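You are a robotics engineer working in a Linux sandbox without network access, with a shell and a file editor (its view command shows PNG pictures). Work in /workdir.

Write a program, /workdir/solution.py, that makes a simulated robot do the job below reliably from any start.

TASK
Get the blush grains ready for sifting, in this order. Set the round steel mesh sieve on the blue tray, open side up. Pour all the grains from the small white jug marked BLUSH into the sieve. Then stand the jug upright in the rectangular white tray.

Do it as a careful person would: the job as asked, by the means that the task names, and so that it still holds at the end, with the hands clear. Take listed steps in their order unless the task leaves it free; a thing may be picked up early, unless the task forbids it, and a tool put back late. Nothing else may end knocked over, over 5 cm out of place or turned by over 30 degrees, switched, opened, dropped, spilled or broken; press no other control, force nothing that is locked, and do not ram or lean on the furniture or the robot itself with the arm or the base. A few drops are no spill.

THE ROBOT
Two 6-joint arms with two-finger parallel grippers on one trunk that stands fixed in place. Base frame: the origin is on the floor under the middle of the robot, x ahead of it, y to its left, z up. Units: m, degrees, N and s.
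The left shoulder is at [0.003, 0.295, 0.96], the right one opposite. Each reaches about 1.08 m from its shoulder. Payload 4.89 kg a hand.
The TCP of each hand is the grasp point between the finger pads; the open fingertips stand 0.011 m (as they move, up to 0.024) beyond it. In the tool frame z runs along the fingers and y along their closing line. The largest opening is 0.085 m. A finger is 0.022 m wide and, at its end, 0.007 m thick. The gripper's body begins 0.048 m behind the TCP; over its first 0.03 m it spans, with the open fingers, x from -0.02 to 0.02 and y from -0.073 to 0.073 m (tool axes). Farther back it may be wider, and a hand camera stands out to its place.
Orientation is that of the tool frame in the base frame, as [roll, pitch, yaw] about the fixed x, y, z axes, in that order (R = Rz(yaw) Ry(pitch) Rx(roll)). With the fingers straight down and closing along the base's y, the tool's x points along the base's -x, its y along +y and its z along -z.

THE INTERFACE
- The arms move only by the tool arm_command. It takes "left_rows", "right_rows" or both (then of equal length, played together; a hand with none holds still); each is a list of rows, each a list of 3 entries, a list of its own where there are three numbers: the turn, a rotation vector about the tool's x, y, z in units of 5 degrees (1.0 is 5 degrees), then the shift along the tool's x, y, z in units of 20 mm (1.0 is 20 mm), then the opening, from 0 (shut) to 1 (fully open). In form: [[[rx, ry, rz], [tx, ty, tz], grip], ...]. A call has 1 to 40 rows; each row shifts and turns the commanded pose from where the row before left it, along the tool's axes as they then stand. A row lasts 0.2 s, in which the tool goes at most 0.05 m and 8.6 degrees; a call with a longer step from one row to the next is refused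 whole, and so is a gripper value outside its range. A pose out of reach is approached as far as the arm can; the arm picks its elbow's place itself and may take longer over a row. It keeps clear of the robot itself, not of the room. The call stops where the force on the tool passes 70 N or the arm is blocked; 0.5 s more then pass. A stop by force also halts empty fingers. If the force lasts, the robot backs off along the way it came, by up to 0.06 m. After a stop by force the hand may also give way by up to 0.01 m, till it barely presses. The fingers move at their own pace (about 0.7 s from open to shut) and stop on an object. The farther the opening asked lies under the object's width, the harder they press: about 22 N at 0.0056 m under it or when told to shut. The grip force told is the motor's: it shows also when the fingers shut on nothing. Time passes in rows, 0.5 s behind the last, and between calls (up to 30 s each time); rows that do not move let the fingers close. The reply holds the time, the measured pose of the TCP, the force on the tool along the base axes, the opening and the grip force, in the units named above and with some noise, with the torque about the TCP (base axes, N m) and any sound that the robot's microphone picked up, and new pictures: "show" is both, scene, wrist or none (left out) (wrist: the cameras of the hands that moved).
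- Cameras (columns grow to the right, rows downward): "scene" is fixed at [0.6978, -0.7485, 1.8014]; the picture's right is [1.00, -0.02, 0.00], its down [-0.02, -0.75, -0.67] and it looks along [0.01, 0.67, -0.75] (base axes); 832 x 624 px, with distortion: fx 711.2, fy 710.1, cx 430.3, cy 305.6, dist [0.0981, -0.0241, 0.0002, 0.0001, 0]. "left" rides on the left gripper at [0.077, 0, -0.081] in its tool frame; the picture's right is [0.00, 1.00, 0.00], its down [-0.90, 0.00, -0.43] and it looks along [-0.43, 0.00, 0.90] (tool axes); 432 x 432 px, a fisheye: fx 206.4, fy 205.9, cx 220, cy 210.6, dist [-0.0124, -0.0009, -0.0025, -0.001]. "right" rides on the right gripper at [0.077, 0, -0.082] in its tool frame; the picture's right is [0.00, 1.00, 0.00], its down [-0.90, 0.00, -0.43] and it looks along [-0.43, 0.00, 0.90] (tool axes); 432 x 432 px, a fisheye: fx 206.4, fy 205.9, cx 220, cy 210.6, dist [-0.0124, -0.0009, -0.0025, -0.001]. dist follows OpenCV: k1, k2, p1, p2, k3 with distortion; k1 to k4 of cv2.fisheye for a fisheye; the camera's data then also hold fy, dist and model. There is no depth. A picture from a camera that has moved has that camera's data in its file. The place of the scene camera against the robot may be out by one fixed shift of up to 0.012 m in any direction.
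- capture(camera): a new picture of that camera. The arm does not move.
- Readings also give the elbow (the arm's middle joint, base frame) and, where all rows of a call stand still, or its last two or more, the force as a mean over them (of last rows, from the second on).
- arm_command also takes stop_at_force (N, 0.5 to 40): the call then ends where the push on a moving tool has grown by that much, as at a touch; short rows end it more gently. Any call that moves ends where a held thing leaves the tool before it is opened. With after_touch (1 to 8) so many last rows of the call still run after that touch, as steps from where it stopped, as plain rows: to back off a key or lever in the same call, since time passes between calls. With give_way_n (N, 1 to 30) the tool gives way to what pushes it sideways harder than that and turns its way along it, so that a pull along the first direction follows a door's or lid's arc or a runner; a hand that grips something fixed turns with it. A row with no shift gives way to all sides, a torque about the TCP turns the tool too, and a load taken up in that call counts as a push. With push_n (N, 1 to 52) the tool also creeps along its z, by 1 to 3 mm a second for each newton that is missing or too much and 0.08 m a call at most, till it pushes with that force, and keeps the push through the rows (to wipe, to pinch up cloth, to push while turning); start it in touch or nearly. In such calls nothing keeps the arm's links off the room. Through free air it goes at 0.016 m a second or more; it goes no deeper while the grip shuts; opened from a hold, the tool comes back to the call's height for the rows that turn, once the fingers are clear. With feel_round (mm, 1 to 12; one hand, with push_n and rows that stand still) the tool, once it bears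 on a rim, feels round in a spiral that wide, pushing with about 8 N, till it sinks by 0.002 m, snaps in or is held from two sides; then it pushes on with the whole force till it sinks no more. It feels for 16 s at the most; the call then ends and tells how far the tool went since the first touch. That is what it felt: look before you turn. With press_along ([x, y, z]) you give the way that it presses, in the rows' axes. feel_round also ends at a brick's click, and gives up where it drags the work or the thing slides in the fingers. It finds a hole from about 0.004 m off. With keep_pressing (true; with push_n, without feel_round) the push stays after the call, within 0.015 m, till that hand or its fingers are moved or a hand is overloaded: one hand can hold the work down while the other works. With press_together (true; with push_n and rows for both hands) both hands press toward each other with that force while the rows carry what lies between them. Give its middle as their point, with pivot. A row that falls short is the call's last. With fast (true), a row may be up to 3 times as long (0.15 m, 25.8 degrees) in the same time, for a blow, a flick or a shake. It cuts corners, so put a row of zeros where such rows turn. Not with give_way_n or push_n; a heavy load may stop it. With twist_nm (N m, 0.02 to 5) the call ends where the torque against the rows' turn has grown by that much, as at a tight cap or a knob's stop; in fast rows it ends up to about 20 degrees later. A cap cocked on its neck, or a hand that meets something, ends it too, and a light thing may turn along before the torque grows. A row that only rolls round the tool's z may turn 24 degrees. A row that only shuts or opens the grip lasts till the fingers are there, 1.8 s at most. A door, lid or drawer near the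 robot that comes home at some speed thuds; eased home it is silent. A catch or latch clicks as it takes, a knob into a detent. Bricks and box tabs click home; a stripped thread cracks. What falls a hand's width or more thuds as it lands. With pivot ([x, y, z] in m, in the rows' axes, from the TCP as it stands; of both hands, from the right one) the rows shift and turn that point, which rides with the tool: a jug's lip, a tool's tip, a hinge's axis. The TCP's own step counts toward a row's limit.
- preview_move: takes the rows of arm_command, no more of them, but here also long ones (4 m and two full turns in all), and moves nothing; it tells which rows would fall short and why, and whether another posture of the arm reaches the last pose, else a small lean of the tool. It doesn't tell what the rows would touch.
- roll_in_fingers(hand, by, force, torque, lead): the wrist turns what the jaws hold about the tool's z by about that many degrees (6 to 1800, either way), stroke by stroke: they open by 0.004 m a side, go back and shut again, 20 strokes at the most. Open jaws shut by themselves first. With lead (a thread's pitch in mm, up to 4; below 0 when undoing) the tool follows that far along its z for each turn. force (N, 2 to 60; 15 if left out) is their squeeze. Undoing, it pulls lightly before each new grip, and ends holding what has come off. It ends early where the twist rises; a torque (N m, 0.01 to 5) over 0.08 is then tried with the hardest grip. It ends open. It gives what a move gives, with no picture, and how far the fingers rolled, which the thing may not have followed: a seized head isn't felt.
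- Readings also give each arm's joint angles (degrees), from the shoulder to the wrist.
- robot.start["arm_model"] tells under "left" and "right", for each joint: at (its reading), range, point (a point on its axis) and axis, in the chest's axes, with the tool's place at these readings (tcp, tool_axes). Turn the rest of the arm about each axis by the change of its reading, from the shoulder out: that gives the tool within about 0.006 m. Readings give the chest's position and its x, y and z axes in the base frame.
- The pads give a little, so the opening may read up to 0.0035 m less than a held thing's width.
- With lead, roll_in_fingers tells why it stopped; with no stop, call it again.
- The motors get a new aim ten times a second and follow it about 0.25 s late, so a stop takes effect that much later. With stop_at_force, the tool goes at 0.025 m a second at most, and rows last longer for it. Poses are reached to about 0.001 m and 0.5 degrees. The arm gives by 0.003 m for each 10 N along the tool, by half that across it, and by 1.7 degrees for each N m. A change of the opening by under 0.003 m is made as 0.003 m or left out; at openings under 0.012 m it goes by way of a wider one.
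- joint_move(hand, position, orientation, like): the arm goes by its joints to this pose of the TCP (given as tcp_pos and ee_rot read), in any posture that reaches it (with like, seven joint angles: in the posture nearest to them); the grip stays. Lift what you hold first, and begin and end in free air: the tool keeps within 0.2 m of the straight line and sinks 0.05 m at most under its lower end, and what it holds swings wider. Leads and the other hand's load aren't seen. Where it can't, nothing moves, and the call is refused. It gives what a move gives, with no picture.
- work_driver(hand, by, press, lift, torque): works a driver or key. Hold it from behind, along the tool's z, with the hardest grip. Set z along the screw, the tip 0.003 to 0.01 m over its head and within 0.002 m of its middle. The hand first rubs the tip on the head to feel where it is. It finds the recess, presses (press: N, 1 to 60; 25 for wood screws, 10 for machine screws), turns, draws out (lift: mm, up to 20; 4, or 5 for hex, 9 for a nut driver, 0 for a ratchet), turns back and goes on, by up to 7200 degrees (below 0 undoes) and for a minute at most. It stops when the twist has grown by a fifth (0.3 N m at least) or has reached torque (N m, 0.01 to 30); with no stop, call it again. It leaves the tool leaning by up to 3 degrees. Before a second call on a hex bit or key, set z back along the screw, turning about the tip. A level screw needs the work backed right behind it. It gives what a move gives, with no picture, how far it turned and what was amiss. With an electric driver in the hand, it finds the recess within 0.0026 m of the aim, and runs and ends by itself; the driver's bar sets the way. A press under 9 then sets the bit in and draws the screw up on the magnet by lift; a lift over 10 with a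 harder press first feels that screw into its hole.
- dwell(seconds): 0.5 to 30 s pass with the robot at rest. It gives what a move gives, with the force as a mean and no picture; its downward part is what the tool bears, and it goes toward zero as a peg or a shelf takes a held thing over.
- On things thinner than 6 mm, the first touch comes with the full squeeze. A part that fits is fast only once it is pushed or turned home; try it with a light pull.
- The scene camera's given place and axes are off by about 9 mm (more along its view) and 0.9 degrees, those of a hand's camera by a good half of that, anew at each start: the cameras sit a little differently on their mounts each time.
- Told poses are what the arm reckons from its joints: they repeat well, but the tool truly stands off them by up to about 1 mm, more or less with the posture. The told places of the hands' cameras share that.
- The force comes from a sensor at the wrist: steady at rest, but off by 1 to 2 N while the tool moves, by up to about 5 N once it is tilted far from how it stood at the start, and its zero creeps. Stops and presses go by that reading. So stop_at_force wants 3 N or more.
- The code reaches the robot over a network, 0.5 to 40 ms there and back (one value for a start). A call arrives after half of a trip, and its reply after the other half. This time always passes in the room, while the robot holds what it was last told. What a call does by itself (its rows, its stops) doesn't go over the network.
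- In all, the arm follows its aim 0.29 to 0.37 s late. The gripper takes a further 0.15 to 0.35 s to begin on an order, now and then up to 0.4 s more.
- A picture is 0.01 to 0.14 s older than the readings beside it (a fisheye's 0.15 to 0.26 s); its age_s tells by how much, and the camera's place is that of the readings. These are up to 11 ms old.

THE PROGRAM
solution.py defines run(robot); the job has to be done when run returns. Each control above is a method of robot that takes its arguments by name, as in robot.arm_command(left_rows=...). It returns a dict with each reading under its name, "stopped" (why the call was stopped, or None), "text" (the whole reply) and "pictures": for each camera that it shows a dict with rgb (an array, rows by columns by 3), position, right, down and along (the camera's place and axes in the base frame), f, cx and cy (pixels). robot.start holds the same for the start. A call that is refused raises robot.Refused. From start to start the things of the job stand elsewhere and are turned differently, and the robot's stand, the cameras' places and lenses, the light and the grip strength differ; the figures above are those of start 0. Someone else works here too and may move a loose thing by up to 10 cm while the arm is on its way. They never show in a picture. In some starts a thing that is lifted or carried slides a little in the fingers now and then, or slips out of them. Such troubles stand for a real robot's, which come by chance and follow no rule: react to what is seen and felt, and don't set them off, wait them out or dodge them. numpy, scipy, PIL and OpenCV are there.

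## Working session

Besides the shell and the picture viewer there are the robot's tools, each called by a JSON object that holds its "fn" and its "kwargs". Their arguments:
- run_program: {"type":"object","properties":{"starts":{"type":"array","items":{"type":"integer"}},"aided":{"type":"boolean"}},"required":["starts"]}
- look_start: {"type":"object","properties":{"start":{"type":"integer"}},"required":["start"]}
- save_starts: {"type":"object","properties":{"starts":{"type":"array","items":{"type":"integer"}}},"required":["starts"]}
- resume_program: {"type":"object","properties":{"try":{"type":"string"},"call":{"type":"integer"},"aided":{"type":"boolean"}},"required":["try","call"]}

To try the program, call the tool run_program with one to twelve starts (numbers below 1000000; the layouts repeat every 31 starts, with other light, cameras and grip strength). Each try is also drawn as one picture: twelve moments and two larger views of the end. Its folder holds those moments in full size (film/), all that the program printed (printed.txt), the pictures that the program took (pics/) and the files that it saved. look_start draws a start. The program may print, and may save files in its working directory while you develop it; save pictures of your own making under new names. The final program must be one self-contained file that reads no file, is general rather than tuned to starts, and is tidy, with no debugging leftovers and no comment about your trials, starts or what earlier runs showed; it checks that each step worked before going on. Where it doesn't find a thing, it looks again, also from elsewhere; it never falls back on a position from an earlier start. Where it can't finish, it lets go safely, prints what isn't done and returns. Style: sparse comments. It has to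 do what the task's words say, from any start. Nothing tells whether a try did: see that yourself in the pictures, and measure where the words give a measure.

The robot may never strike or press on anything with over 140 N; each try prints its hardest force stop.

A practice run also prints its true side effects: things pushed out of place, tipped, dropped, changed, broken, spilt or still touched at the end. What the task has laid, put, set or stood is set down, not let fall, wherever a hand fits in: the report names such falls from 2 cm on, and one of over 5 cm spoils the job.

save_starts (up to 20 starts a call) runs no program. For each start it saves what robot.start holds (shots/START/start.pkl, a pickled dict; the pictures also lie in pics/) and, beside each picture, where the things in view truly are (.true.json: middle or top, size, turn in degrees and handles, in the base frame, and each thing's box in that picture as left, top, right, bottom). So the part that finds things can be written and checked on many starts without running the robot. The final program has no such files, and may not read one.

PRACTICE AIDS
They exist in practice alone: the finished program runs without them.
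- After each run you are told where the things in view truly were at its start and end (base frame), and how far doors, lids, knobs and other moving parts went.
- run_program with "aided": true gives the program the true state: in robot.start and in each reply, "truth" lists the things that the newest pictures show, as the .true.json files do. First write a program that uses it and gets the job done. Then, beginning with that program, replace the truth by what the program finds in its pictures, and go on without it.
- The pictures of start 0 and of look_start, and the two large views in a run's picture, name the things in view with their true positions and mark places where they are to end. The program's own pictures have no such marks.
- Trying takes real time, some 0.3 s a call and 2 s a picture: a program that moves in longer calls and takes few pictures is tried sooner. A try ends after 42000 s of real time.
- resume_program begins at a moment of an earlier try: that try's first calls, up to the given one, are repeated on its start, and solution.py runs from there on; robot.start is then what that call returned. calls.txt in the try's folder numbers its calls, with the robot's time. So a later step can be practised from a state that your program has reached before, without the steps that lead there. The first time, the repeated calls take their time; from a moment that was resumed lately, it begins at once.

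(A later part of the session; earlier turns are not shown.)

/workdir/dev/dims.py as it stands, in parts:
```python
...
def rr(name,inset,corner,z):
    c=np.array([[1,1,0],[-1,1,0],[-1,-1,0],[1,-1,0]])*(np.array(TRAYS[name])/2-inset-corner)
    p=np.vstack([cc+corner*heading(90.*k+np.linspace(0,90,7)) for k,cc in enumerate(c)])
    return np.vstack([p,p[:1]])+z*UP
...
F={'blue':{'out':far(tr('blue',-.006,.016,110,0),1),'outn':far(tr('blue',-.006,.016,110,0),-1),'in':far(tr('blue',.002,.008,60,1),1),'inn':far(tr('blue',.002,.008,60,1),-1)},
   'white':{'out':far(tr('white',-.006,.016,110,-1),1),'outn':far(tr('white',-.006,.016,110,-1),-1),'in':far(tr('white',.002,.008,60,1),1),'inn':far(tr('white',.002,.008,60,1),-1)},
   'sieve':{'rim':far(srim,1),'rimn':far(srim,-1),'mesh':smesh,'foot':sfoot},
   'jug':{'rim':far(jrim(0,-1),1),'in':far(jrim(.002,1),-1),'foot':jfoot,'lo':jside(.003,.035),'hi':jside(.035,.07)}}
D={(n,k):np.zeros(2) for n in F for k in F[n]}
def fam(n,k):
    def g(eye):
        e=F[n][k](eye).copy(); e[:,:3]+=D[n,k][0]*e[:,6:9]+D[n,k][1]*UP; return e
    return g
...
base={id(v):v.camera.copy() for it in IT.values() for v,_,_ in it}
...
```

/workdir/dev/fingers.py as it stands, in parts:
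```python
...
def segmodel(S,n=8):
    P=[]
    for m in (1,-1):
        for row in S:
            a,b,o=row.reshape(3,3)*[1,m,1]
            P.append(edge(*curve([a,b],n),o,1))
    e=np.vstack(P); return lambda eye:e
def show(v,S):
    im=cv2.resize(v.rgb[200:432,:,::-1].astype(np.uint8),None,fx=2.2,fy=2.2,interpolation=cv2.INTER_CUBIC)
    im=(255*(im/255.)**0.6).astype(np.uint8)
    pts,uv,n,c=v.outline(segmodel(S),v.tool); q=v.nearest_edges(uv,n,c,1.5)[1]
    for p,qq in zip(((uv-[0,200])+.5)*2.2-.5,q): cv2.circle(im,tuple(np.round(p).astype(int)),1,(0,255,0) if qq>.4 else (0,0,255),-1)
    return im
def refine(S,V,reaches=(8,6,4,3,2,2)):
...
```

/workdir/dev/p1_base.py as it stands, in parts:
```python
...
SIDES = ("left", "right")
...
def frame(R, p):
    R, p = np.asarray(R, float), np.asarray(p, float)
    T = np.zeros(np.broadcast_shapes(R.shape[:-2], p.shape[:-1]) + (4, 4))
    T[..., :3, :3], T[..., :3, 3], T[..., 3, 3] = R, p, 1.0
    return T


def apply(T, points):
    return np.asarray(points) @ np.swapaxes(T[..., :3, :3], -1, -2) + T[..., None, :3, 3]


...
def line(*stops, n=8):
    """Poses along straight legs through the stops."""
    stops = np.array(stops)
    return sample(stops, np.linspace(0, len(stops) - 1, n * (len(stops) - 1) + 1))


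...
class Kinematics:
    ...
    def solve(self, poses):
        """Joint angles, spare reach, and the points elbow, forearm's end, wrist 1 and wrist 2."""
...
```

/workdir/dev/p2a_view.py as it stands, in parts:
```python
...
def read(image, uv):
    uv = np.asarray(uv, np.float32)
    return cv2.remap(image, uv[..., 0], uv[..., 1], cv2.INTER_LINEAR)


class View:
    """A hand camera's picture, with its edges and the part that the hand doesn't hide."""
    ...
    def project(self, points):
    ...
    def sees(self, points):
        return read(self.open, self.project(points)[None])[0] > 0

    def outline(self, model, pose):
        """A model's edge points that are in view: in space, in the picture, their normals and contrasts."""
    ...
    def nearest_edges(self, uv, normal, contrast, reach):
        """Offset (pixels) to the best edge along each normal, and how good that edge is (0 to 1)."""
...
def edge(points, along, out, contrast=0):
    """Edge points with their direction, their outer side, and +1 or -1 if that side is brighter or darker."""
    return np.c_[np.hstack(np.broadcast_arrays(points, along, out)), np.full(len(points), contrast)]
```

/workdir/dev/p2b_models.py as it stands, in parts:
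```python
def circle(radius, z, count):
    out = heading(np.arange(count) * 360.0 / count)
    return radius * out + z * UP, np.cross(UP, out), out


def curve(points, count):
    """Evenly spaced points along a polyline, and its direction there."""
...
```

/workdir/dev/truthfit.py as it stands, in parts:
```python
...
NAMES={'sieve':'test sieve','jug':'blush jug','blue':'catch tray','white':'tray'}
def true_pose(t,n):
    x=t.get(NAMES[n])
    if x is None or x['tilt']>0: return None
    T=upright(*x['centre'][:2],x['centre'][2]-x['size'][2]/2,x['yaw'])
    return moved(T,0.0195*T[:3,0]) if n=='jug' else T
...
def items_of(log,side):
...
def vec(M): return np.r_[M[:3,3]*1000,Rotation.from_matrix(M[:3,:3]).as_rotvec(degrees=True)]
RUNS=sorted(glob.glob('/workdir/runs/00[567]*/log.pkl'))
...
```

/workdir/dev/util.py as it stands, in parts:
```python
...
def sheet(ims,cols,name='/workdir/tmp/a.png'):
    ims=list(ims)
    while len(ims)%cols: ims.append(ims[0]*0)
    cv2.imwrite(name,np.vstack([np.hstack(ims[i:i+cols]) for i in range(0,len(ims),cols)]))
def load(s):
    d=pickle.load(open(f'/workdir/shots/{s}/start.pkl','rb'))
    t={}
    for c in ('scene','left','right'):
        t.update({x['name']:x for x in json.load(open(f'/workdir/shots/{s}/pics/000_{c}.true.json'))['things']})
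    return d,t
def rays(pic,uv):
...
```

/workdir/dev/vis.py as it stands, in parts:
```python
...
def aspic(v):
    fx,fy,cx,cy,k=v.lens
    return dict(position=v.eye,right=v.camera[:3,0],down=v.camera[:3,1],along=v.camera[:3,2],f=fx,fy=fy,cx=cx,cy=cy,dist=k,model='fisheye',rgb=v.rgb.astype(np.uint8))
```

View /workdir/tmp/a.png

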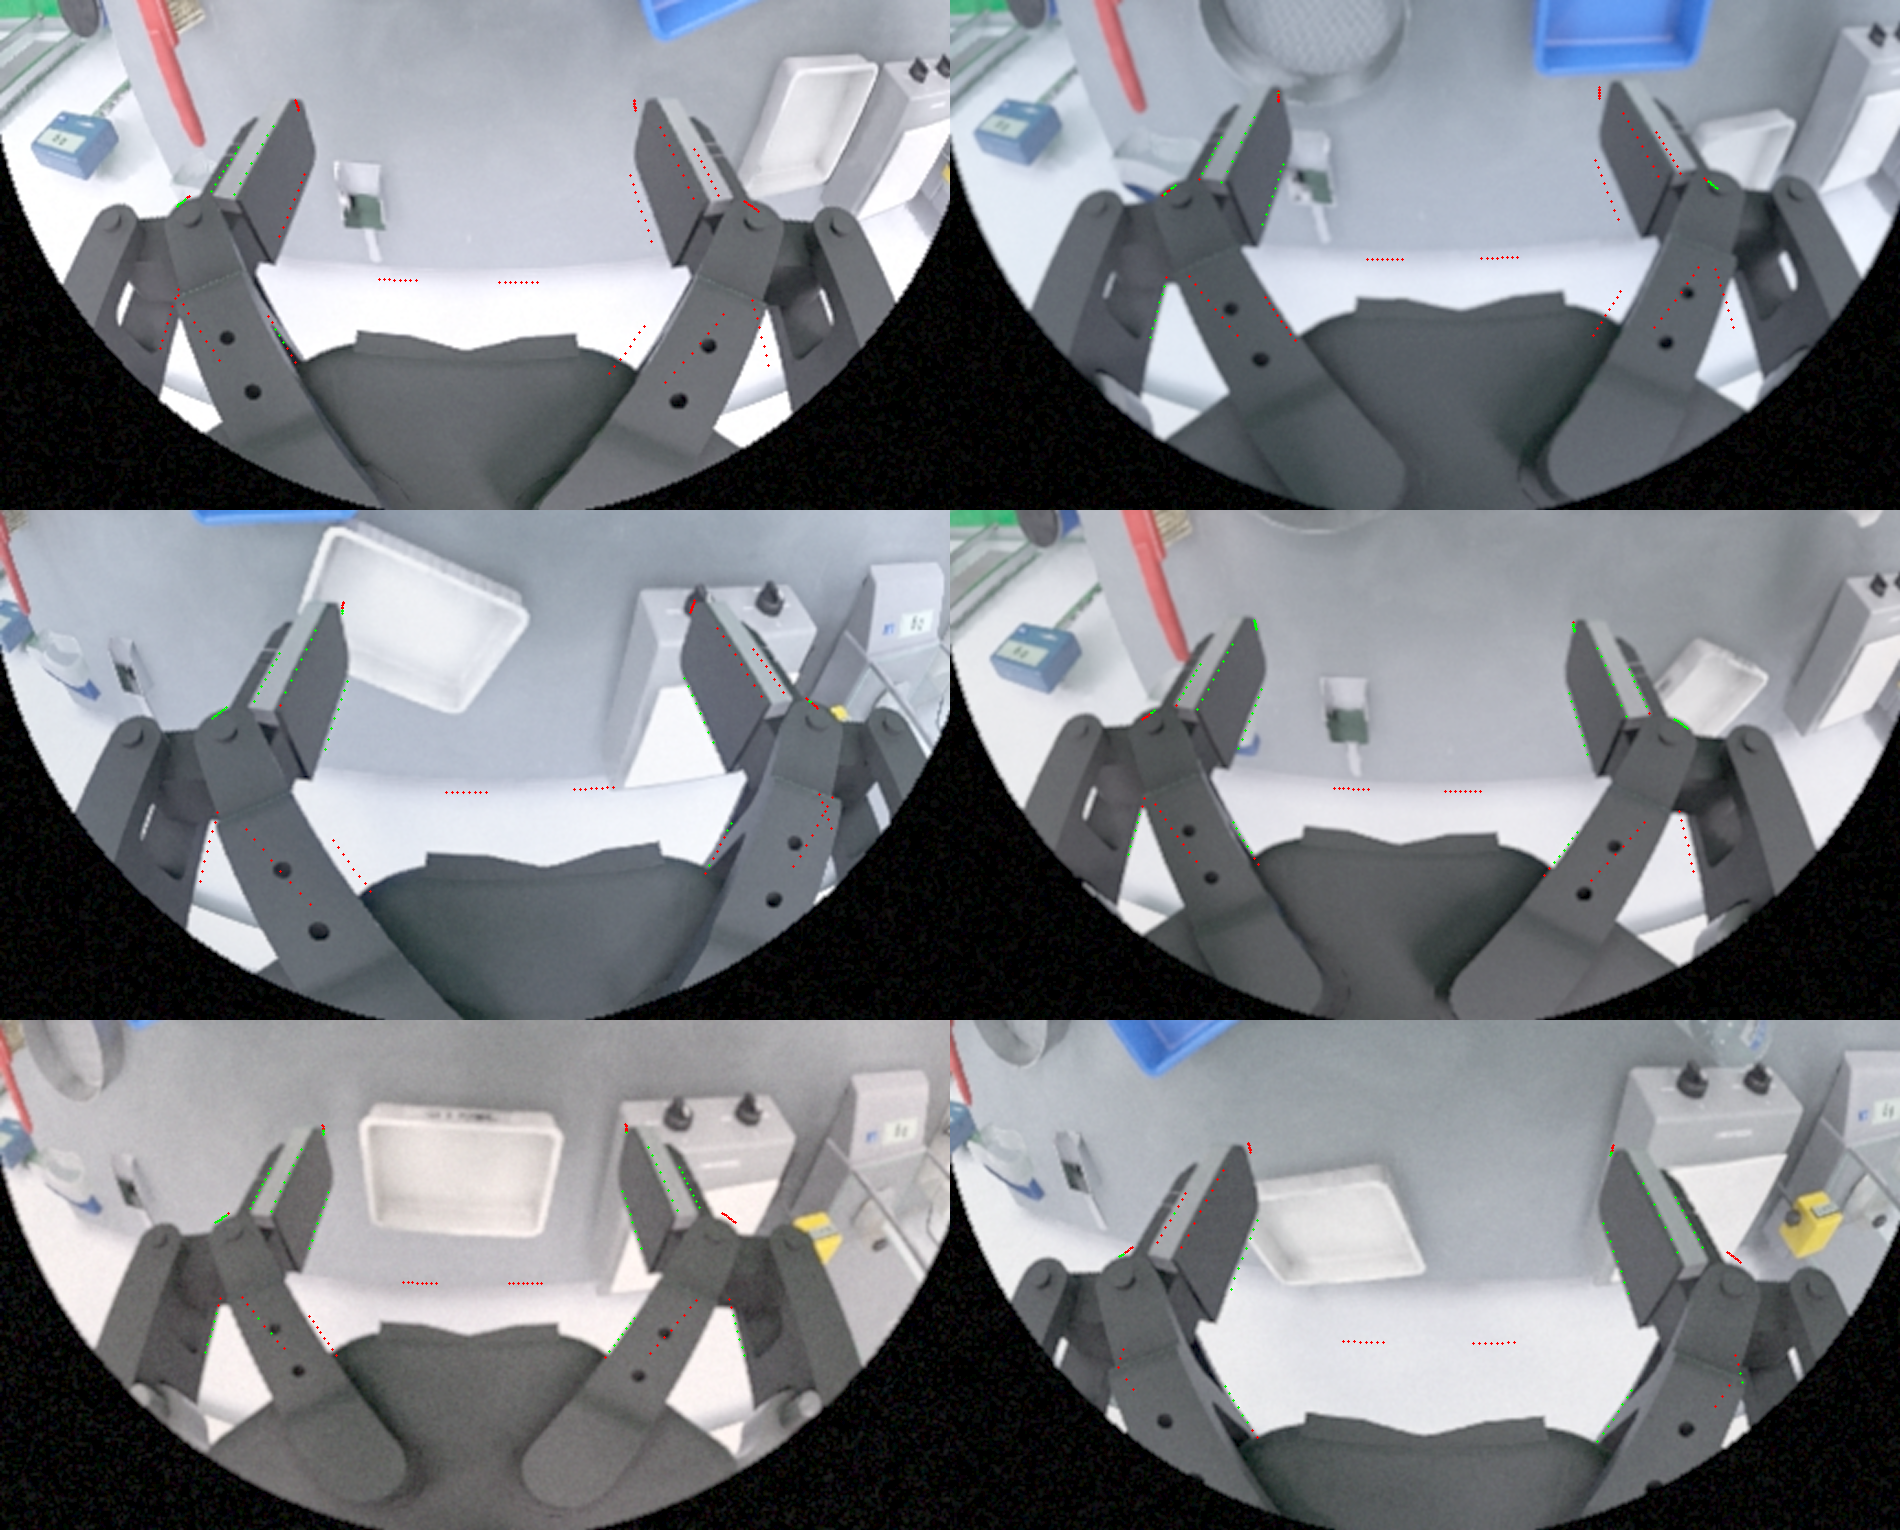

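```bash
cd /workdir && cat > /tmp/z.py <<'E'
exec(open('/workdir/dev/fingers.py').read())
ims=[]
for v in V:
  if v.name in('007_start11left','007_start9right'):
    x0,y0,k=20,225,4.8
    im=cv2.resize(v.rgb[y0:432,x0:x0+400,::-1].astype(np.uint8),None,fx=k,fy=k,interpolation=cv2.INTER_CUBIC)
    im=(255*(im/255.)**0.6).astype(np.uint8)
    for m in (1,-1):
        P=np.array(list(itertools.product((-.011,.011),(m*.0425,m*.0495),(-.0265,.011))))
        for p in ((v.project(apply(v.tool,P))-[x0,y0])+.5)*k-.5: cv2.circle(im,tuple(np.round(p).astype(int)),3,(0,0,255),-1)
    for u in range(40,420,20):
        cv2.putText(im,str(u),(int((u-x0+.5)*k)-12,12),0,.4,(255,0,0)); cv2.line(im,(int((u-x0+.5)*k),14),(int((u-x0+.5)*k),24),(255,0,0))
    for u in range(240,432,20):
        cv2.putText(im,str(u),(12,int((u-y0+.5)*k)+4),0,.4,(0,255,255)); cv2.line(im,(0,int((u-y0+.5)*k)),(10,int((u-y0+.5)*k)),(0,255,255))
    ims.append(im)
sheet(ims,1)
E
python3 /tmp/z.py
```

```text
(no output)
```

View /workdir/tmp/a.png

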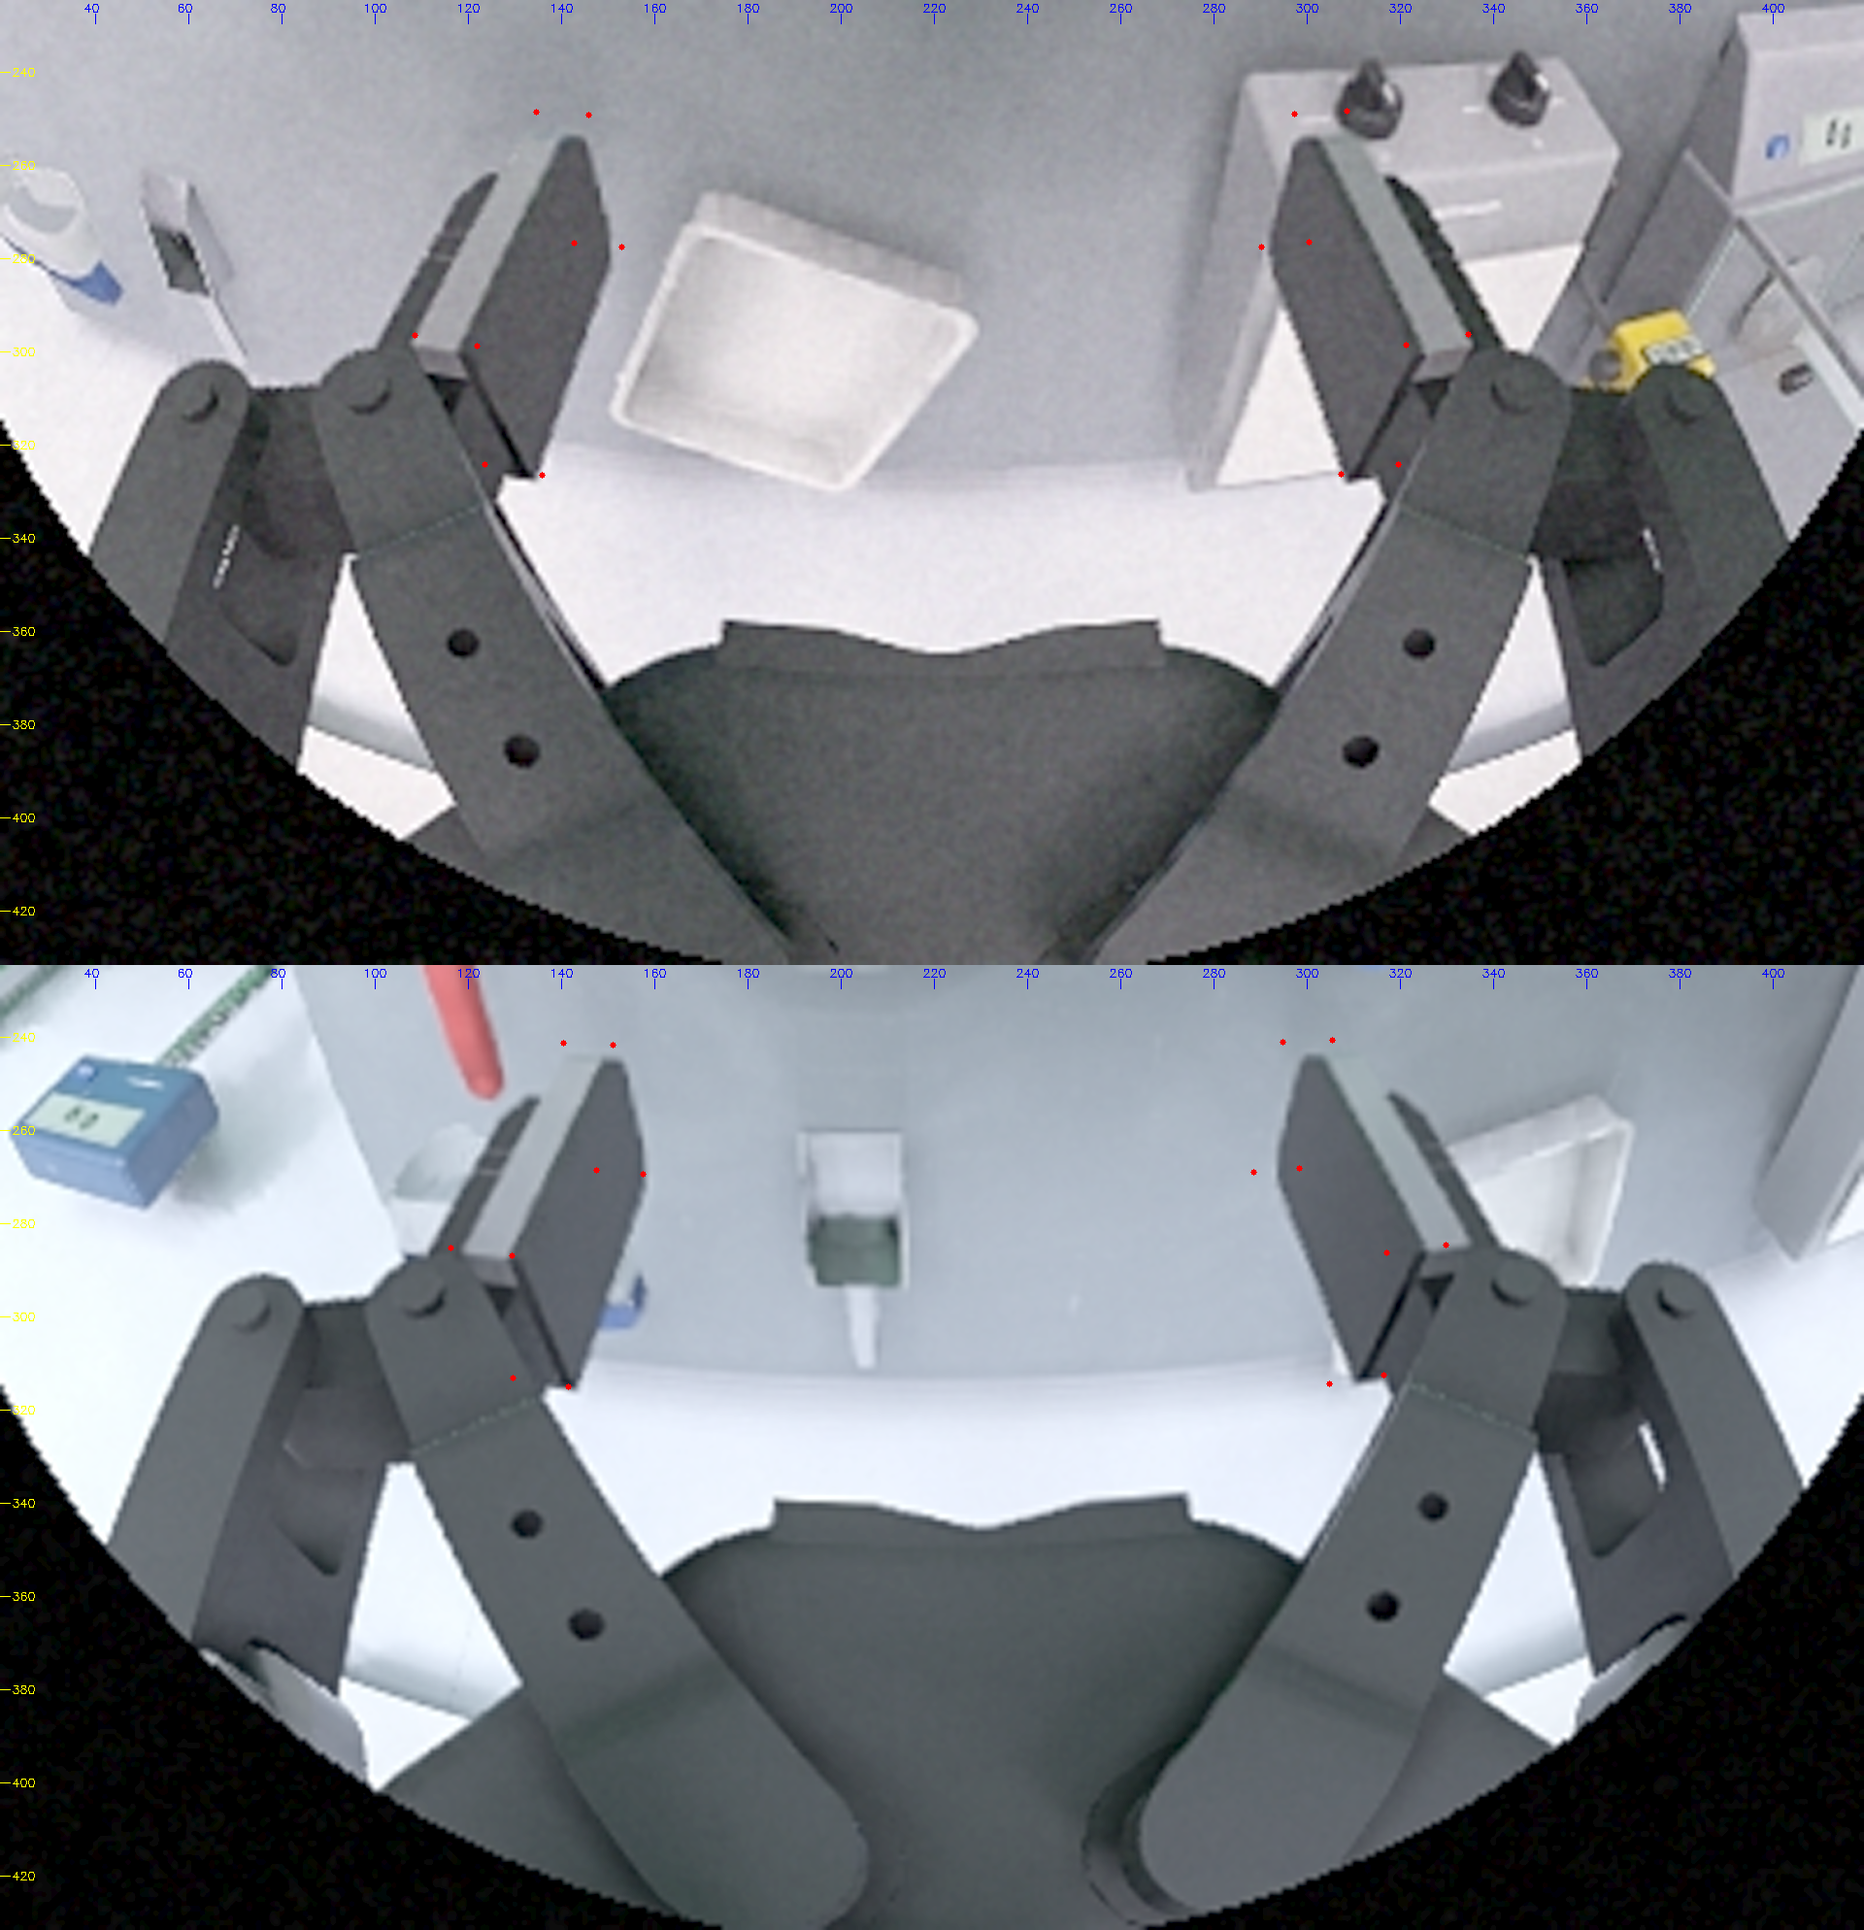

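```bash
cd /workdir && cat > dev/fingers2.py <<'E'
exec(open('/workdir/dev/fingers.py').read())
def pose_model(S,view,n=8):
    e=segmodel(S,n)(None); T=np.linalg.inv(view.camera)@view.tool
    e=np.c_[apply(T,e[:,:3]),e[:,3:6]@T[:3,:3].T,e[:,6:9]@T[:3,:3].T,e[:,9]]
    return lambda eye:e
def calib(view,S):
    m=pose_model(S,view); C=view.camera
    pts,uv,n,c=view.outline(m,C)
    g=np.arange(-0.018,0.0181,0.002); sh=np.array(list(itertools.product(g,g,g)))
    at=view.project(pts+(sh@C[:3,:3].T)[:,None])
    gx,gy=(cv2.GaussianBlur(a.mean(2)*view.lit,(0,0),1.5) for a in (view.gx,view.gy))
    a=read(gx,at)*n[:,0]+read(gy,at)*n[:,1]
    sc=(a/(np.abs(a)+0.02)).mean(1)
    res=[fit([view],m,C@frame(np.eye(3),sh[k]),[.006]*3+[.35]*3,(4,3,2,2)) for k in np.argsort(-sc)[:3]]
    P,q=max(res,key=lambda r:r[1])
    return np.linalg.inv(P)@C,q
def startviews():
    W=[]
    for s in range(40):
        d,t=load(s)
        for side in SIDES:
            v=View(d['pictures'][side],tcp(d,side),0.085); v.open=v.lit; v.base=v.camera.copy(); v.key=(s,side); W.append(v)
    return W
def setm(v,M): v.camera=v.base@M; v.eye=v.camera[:3,3]
E
cat > /tmp/z.py <<'E'
exec(open('/workdir/dev/fingers2.py').read())
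v=[v for v in V if v.name=='007_start11left'][0]
def pick(a,b,ax,val,out):
    uv=np.array([a,b])/4.7325+[19.5,224.5]; d=rays(aspic(v),uv)@v.tool[:3,:3]; e=apply(np.linalg.inv(v.tool),v.eye)[0]
    P=e+d*((val-e[ax])/d[:,ax])[:,None]; P[:,1]*=-1
    return np.r_[P.ravel(),out]
S=np.array([pick((562,152),(478,332),0,.011,[0,1,0]),pick((616,280),(552,468),0,-.011,[0,-1,0]),pick((599,160),(618,245),1,-.0425,[0,0,1]),
 pick((495,210),(428,338),0,.011,[0,-1,0]),pick((362,585),(440,770),0,.0195,[0,1,0]),pick((348,580),(305,760),0,-.0135,[0,-1,0]),
 pick((160,408),(105,540),0,.0135,[0,1,0]),pick((262,395),(312,392),0,.007,[0,0,1]),pick((744,631),(840,639),2,-.048,[0,0,1]),pick((860,643),(930,660),2,-.048,[0,0,1])])
print((S[:,:6]*1000).round(1))
W=startviews()
for it in range(4):
    Ms=[]
    for w in W:
        setm(w,np.eye(4)); M,q=calib(w,S); setm(w,M); Ms.append(np.r_[vec(M),q])
    Ms=np.array(Ms); print('mean',Ms.mean(0).round(2),'sd',Ms.std(0).round(2),'min q',np.sort(Ms[:,6])[:5].round(2))
    S=refine(S,W,(4,3,2))
np.save('tmp/seg2.npy',S)
o=np.argsort(Ms[:,6]); sheet([show(W[i],S) for i in (o[0],o[1],o[2],o[20],o[40],o[70])],2)
E
time python3 /tmp/z.py
```

```text
[[ 11.   44.7   3.9  11.   44.1 -24.3]
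 [-11.   43.2   5.4 -11.   42.9 -24.6]
 [  6.4  42.5   8.5  -6.6  42.5   7.4]
 [ 11.   49.   -7.   11.   48.9 -26. ]
 [ 19.5  38.9 -56.2  19.5  29.3 -67.8]
 [-13.5  63.  -43.6 -13.5  60.3 -66.3]
 [ 13.5  71.8 -43.9  13.5  69.3 -59.5]
 [  7.   67.3 -34.7   7.   61.7 -32.7]
 [  5.4  15.8 -48.    5.2   8.6 -48. ]
 [  4.6   7.1 -48.    1.3   2.  -48. ]]
mean [1.05 1.72 0.11 0.02 0.03 0.02 0.8 ] sd [3.39 3.12 6.4  0.03 0.08 0.17 0.04] min q [0.69 0.7  0.7  0.72 0.73]
0 [ 12.1  43.2   3.8  11.4  43.7 -24.4] q 0.91 res 0.33
1 [ -9.6  42.2   5.3 -10.8  42.8 -24.6] q 0.88 res 0.29
2 [ 6.2 43.8 11.4 -6.8 43.5 10.7] q 0.85 res 0.36
3 [ 11.9  48.8  -7.   11.2  49.2 -26.1] q 0.91 res 0.28
4 [ 14.8  39.8 -57.5  14.2  30.3 -68.9] q 0.88 res 0.48
5 [-11.1  61.6 -43.8 -13.6  60.1 -66.3] q 0.89 res 0.28
6 [ 13.1  72.2 -43.8  11.   72.4 -59.2] q 0.88 res 0.31
7 [  1.8  68.9 -30.4   1.9  63.3 -28.4] q 0.67 res 0.41
8 [  4.8  15.8 -47.8   4.9   8.6 -47.8] q 0.93 res 0.18
9 [  4.8   7.  -48.1   4.7   2.4 -49.4] q 0.94 res 0.22
mean [1.03 1.72 0.11 0.02 0.06 0.04 0.87] sd [3.44 3.15 6.47 0.07 0.15 0.21 0.02] min q [0.81 0.81 0.81 0.81 0.81]
0 [ 11.5  43.6   3.8  10.8  44.  -24.4] q 0.92 res 0.21
1 [ -9.8  42.3   5.3 -10.8  42.8 -24.6] q 0.89 res 0.22
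2 [ 6.2 43.8 11.5 -6.8 43.4 10.6] q 0.87 res 0.26
3 [ 11.3  49.2  -7.   10.8  49.5 -26.1] q 0.92 res 0.17
4 [ 14.7  39.1 -58.4  14.7  29.5 -69.6] q 0.9 res 0.34
5 [-11.4  61.8 -43.8 -13.1  59.8 -66.3] q 0.9 res 0.25
6 [ 12.1  73.4 -43.9  10.9  72.5 -59.2] q 0.89 res 0.25
7 [  2.4  68.6 -31.    1.9  63.3 -28.4] q 0.67 res 0.31
8 [  5.   15.6 -47.8   5.    8.3 -47.9] q 0.94 res 0.16
9 [  5.    6.5 -48.4   5.1   2.  -49.6] q 0.94 res 0.19
mean [1.03 1.72 0.12 0.02 0.07 0.04 0.87] sd [3.44 3.15 6.48 0.07 0.15 0.22 0.02] min q [0.81 0.81 0.82 0.83 0.83]
0 [ 11.1  43.8   3.8  10.5  44.3 -24.4] q 0.93 res 0.2
1 [-10.2  42.5   5.3 -11.2  43.  -24.6] q 0.89 res 0.22
2 [ 6.2 43.9 11.6 -6.8 43.5 10.8] q 0.86 res 0.26
3 [ 10.9  49.5  -7.   10.5  49.8 -26.1] q 0.92 res 0.17
4 [ 14.7  38.2 -59.4  14.8  28.9 -70.4] q 0.88 res 0.34
5 [-11.8  62.1 -43.7 -13.4  60.  -66.3] q 0.9 res 0.26
6 [ 11.6  73.9 -44.   10.8  72.6 -59.3] q 0.89 res 0.25
7 [  2.7  68.5 -31.2   2.2  63.2 -28.6] q 0.68 res 0.3
8 [  5.2  15.3 -47.9   5.2   8.1 -48. ] q 0.94 res 0.16
9 [  5.3   6.  -48.6   5.2   1.5 -49.8] q 0.94 res 0.19
mean [1.03 1.71 0.12 0.01 0.07 0.04 0.87] sd [3.44 3.15 6.48 0.07 0.15 0.22 0.02] min q [0.82 0.83 0.83 0.83 0.83]
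0 [ 10.9  44.    3.8  10.2  44.5 -24.4] q 0.93 res 0.19
1 [-10.7  42.8   5.3 -11.6  43.1 -24.6] q 0.89 res 0.22
2 [ 6.2 43.9 11.7 -6.8 43.6 11. ] q 0.86 res 0.25
3 [ 10.6  49.7  -7.   10.2  50.  -26.1] q 0.92 res 0.17
4 [ 14.7  37.4 -60.3  14.8  28.4 -71. ] q 0.85 res 0.33
5 [-12.3  62.3 -43.7 -13.7  60.2 -66.3] q 0.9 res 0.26
6 [ 11.2  74.2 -44.2  10.4  73.  -59.5] q 0.89 res 0.25
7 [  2.8  68.4 -31.4   2.4  63.1 -28.8] q 0.7 res 0.29
8 [  5.4  15.1 -48.    5.4   7.8 -48.1] q 0.93 res 0.17
9 [  5.5   5.5 -48.8   5.4   1.1 -50. ] q 0.94 res 0.18
real	0m38.132s
user	0m35.100s
sys	0m3.868s
```

View /workdir/tmp/a.png

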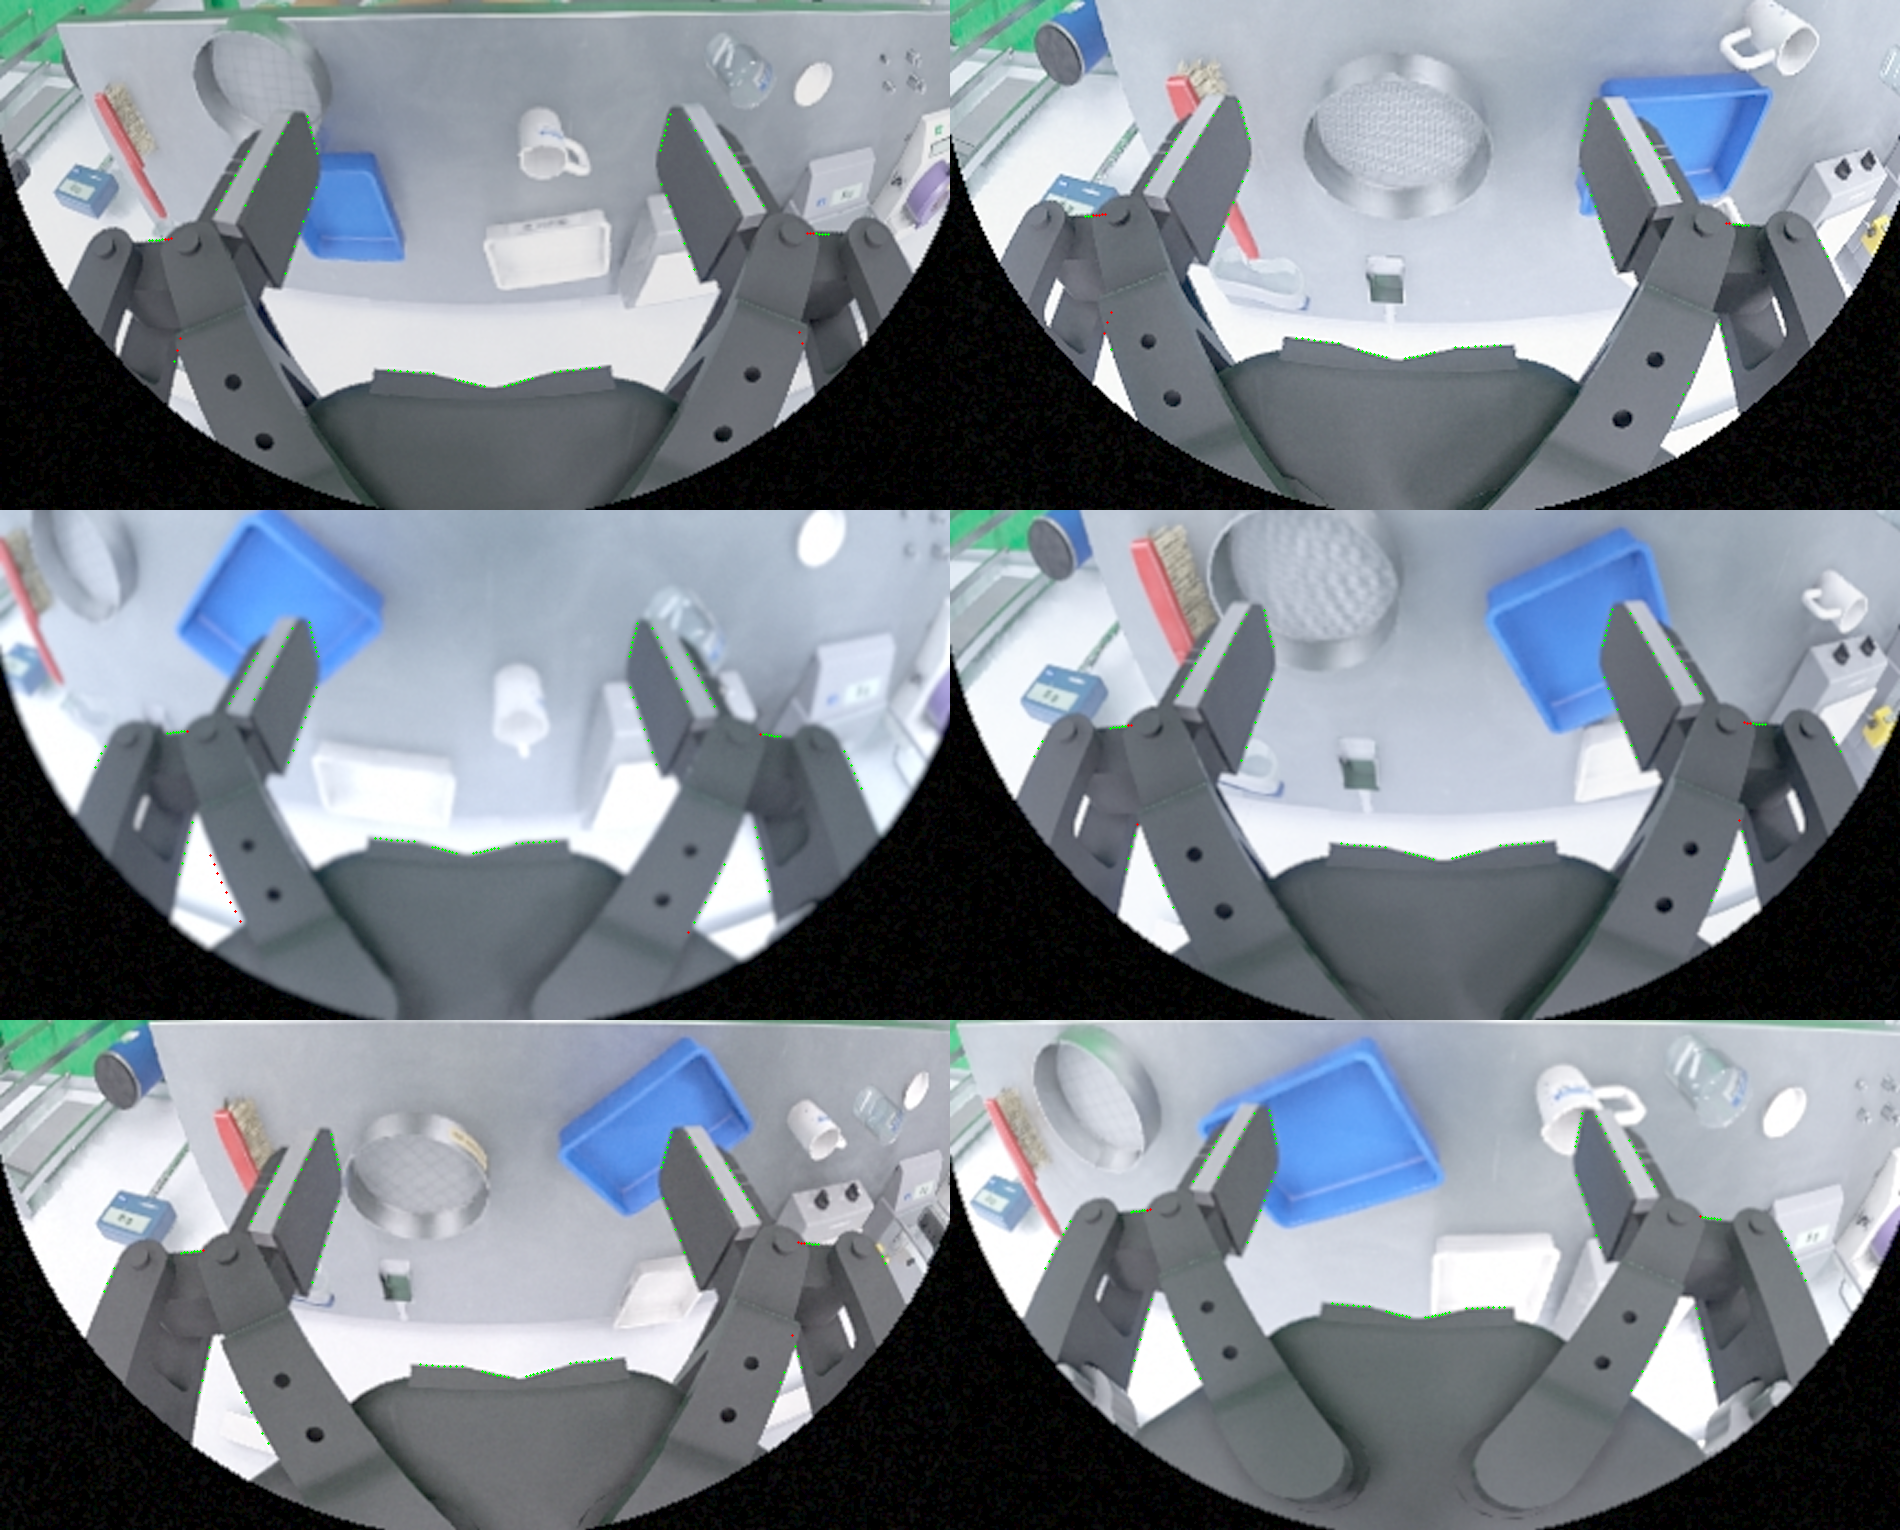

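```bash
cd /workdir && cat > dev/ba.py <<'E'
exec(open('/workdir/dev/fingers2.py').read())
src=open('/workdir/dev/dims.py').read()
exec(src[src.index('def rr('):src.index('IT={}')])
for k,v in {('sieve','mesh'):(-3.4,-1.7),('sieve','rim'):(-1,0),('jug','foot'):(-1.2,1)}.items(): D[k]=np.array(v)/1000
S=np.load('tmp/seg2.npy')
W=startviews(); cams={w.key:i for i,w in enumerate(W)}
M=[]
for w in W: m,q=calib(w,S); M.append(m); setm(w,m)
v=W[cams[11,'left']]
def pick(a,b,ax,val,out):
    uv=np.array([a,b])/4.7325+[19.5,224.5]; d=rays(aspic(v),uv)@v.tool[:3,:3]; e=apply(np.linalg.inv(v.tool),v.eye)[0]
    P=e+d*((val-e[ax])/d[:,ax])[:,None]; P[:,1]*=-1
    return np.r_[P.ravel(),out]
S[4]=pick((364,590),(436,762),0,.0195,[0,1,0]); S[5]=pick((342,606),(305,760),0,-.0135,[0,-1,0]); S[7]=pick((262,395),(300,393),0,.003,[0,0,1])
S0=S.copy()
OB=[]
for r in RUNS:
    s=int(r.split('start')[1].split('/')[0]); log=pickle.load(open(r,'rb'))
    for side in SIDES:
        for v,m,p in items_of(log,side):
            if not hasattr(v,'base'): v.base=v.camera.copy()
            OB.append((cams[s,side],v,[n for n in MODELS if MODELS[n] is m][0],p))
for s in range(40):
    d,t=load(s)
    for side in SIDES:
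        v=View(d['pictures'][side],tcp(d,side),0.085); v.base=v.camera.copy()
        for n in NAMES:
            p=true_pose(t,n)
            if p is not None and np.linalg.norm(p[:3,3]-v.eye)<0.65: OB.append((cams[s,side],v,n,p))
keys=list(D); nS,nC=len(S)*6,len(W)*6; N=nS+nC+2*len(keys)
def slope(v,pts,uv,n): return np.stack([((v.project(pts+1e-4*e)-uv)*n).sum(1)/1e-4 for e in np.eye(3)],1)
def camJ(v,pts,sl): R=v.base[:3,:3]; return -np.c_[sl@R,np.cross(pts-v.eye,sl)@R]
for it,reach in enumerate((5,4,3,3,2,2,2,2)):
    H=np.zeros((N,N)); g=np.zeros(N); stat={}
    def add(idx,J,o,q,wt,key):
        w=wt*q**2/(1+(o/max(.7,reach*.35))**2)**2
        H[np.ix_(idx,idx)]+=(J.T*w)@J; g[idx]+=(J.T*w)@o
        stat.setdefault(key,[]).append(np.c_[o,q,w])
    for c,v in enumerate(W):
        setm(v,M[c])
        for i in range(len(S)):
            for m in (1,-1):
                a,bb,o=S[i].reshape(3,3)*[1,m,1]; e=edge(*curve([a,bb],8),o,1); t=(np.arange(8)+.5)/8
                k=v.sees(apply(v.tool,e[:,:3])); e=e[k]; t=t[k]
                if not len(e): continue
                pts,uv,n,cc=v.outline(lambda eye:e,v.tool); off,q=v.nearest_edges(uv,n,cc,reach); sl=slope(v,pts,uv,n); st=sl@v.tool[:3,:3]*[1,m,1]
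                add(np.r_[i*6:i*6+6,nS+c*6:nS+c*6+6],np.c_[st*(1-t)[:,None],st*t[:,None],camJ(v,pts,sl)],off,q,4,i)
    for c,v,n,p in OB:
        setm(v,M[c])
        for k in F[n]:
            e=fam(n,k)(apply(np.linalg.inv(p),v.eye)[0]); e=e[v.sees(apply(p,e[:,:3]))] if len(e) else e
            if len(e)<3: continue
            pts,uv,nn,cc=v.outline(lambda eye:e,p); o,q=v.nearest_edges(uv,nn,cc,max(reach,3)); sl=slope(v,pts,uv,nn); j=nS+nC+2*keys.index((n,k))
            add(np.r_[nS+c*6:nS+c*6+6,j,j+1],np.c_[camJ(v,pts,sl),(sl*(e[:,6:9]@p[:3,:3].T)).sum(1),sl[:,2]],o,q,.1,(n,k))
    sig=np.r_[np.full(nS,.004),np.tile([.005]*3+[np.radians(.3)]*3,len(W)),np.concatenate([[.003,1e-6 if k in('lo','hi') else .0005] for n,k in keys])]
    x=np.r_[(S-S0)[:,:6].ravel(),np.concatenate([np.r_[m[:3,3],Rotation.from_matrix(m[:3,:3]).as_rotvec()] for m in M]),np.concatenate([D[k] for k in keys])]
    st=np.linalg.solve(H+np.diag(sig**-2),g-x/sig**2); x=x+st
    S[:,:6]=S0[:,:6]+x[:nS].reshape(-1,6)
    M=[frame(Rotation.from_rotvec(r[3:]).as_matrix(),r[:3]) for r in x[nS:nS+nC].reshape(-1,6)]
    for k,d in zip(keys,x[nS+nC:].reshape(-1,2)): D[k]=d
for k,a in stat.items():
    o,q,w=np.vstack(a).T
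    print(k,((S[k,:6] if isinstance(k,int) else D[k])*1000).round(1),'q %.2f res %.2f'%(q.mean(),np.sqrt((w*o*o).sum()/w.sum())))
A=np.array([vec(m) for m in M]); print('mean',A.mean(0).round(2),'sd',A.std(0).round(2),'max',abs(A).max(0).round(1))
np.save('tmp/seg3.npy',S); pickle.dump({k:M[c] for k,c in cams.items()},open('tmp/mounts3.pkl','wb'))
E=[]
for c,w in enumerate(W):
    setm(w,np.eye(4)); m,q=calib(w,S); E.append(np.r_[vec(m)-A[c],q])
E=np.array(E); print('finger-only error sd',E.std(0).round(2),'max',abs(E).max(0).round(2),'min q',E[:,6].min())
E
time python3 dev/ba.py
```

```text
0 [ 11.4  43.7   3.8  11.3  43.7 -24.4] q 0.93 res 0.16
1 [-10.5  42.6   5.3 -10.3  42.5 -24.6] q 0.89 res 0.19
2 [ 6.3 42.8  9.9 -6.8 42.7  9.8] q 0.88 res 0.17
3 [ 11.2  49.3  -7.   11.2  49.2 -26.1] q 0.92 res 0.16
4 [ 17.1  37.6 -58.6  17.3  28.9 -68.8] q 0.93 res 0.22
5 [-11.7  61.4 -47.  -12.3  59.3 -66.2] q 0.93 res 0.23
6 [ 12.   73.3 -44.3  11.2  72.1 -59.6] q 0.89 res 0.20
7 [  7.3  69.8 -35.1   7.3  65.  -34.3] q 0.40 res 0.21
8 [ 10.   13.8 -49.6   9.9   6.8 -49.6] q 0.93 res 0.17
9 [  9.9   5.8 -50.1   9.8   1.5 -51.3] q 0.95 res 0.13
('jug', 'rim') [0.8 0.4] q 0.72 res 0.41
('blue', 'out') [-1.  -0.4] q 0.76 res 0.43
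('blue', 'outn') [-0.1 -0.2] q 0.70 res 0.33
('blue', 'in') [-0.7  0.1] q 0.81 res 0.38
('blue', 'inn') [-0.5 -0. ] q 0.71 res 0.34
('white', 'out') [-0.3  0. ] q 0.80 res 0.34
('white', 'outn') [ 0.4 -0.2] q 0.69 res 0.37
('white', 'in') [-0.8 -0.1] q 0.54 res 0.39
('white', 'inn') [-0.5  0. ] q 0.42 res 0.34
('sieve', 'rim') [-2.8  0.5] q 0.73 res 0.34
('sieve', 'mesh') [-4.8 -0.5] q 0.67 res 0.38
('sieve', 'rimn') [-0.2  0. ] q 0.64 res 0.44
('sieve', 'foot') [-0.6  0.2] q 0.60 res 0.38
('jug', 'in') [-1.4  0.1] q 0.74 res 0.42
('jug', 'foot') [-1.7 -0. ] q 0.62 res 0.37
('jug', 'lo') [-0.3  0. ] q 0.66 res 0.40
('jug', 'hi') [-0.1  0. ] q 0.62 res 0.41
mean [ 0.82  1.35  0.71 -0.04  0.16  0.02] sd [3.21 3.   6.21 0.21 0.3  0.31] max [ 9.6  9.1 14.4  0.6  0.9  0.7]
finger-only error sd [0.34 0.18 0.08 0.14 0.15 0.1  0.02] max [1.43 0.48 0.2  0.35 0.57 0.42 0.89] min q 0.7823587724216239
real	0m31.559s
user	0m28.153s
sys	0m4.157s
```

```bash
cd /workdir && cat > /tmp/z.py <<'E'
import pickle,glob,numpy as np
for r in sorted(glob.glob('runs/00[567]*/log.pkl')):
    log=pickle.load(open(r,'rb')); out=[]
    for a,b in zip(log,log[1:]):
        for n,x in b['truth'].items():
            if n in a['truth']:
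                d=np.linalg.norm(np.subtract(x['centre'],a['truth'][n]['centre']))
                own=('sieve' in n and b['tag'] in('sieve lifted','sieve over','sieve set')) or ('jug' in n and (b['tag'].startswith('pour') or b['tag'] in('jug lifted','jug over','jug set')))
                if d>0.004 and not own: out.append(f"{n}@{b['tag']}:{d:.3f}/{x.get('yaw',0)-a['truth'][n].get('yaw',0):.0f}")
    print(r.split('/')[1],out)
print(sorted({n for l in log for n in l['truth']}))
E
python3 /tmp/z.py; cat runs/007_start10/printed.txt | tail -20; ls runs/007_start10
```

```text
005_start5 ['test sieve@sieve pre:0.068/0']
006_start0 []
006_start1 []
006_start4 ['test sieve@sieve pre:0.049/0', 'test sieve@sieve pre:0.036/0']
007_start0 []
007_start10 ['blush jug@lost:0.120/39']
007_start11 ['blush jug@jug after:0.010/0']
007_start13 ['test sieve@sieve pre:0.099/0']
007_start14 []
007_start15 ['test sieve@sieve at:0.077/-1', 'test sieve@lost:0.012/-4']
007_start16 ['test sieve@lost:0.005/0']
007_start17 ['blush jug@lost:0.211/88']
007_start3 []
007_start7 ['test sieve@lost:0.013/-7']
007_start8 ['test sieve@lost:0.009/4']
007_start9 ['test sieve@sieve pre:0.083/-1']
['beaker', 'bench brush', 'blush jug', 'catch tray', 'powder scoop', 'safety goggles', 'stirrer plate', 'stirrer plate heat dial', 'stirrer plate stir dial', 'test sieve', 'tray', 'weighing dish']
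Trouble('the left arm stopped: stopped in row 10 (left hand): the held thing left the tool; the commanded pose is now the measured one') after jug shut
calls.txt
film
film.png
log.pkl
pics
printed.txt
solution.py
trace.txt
```

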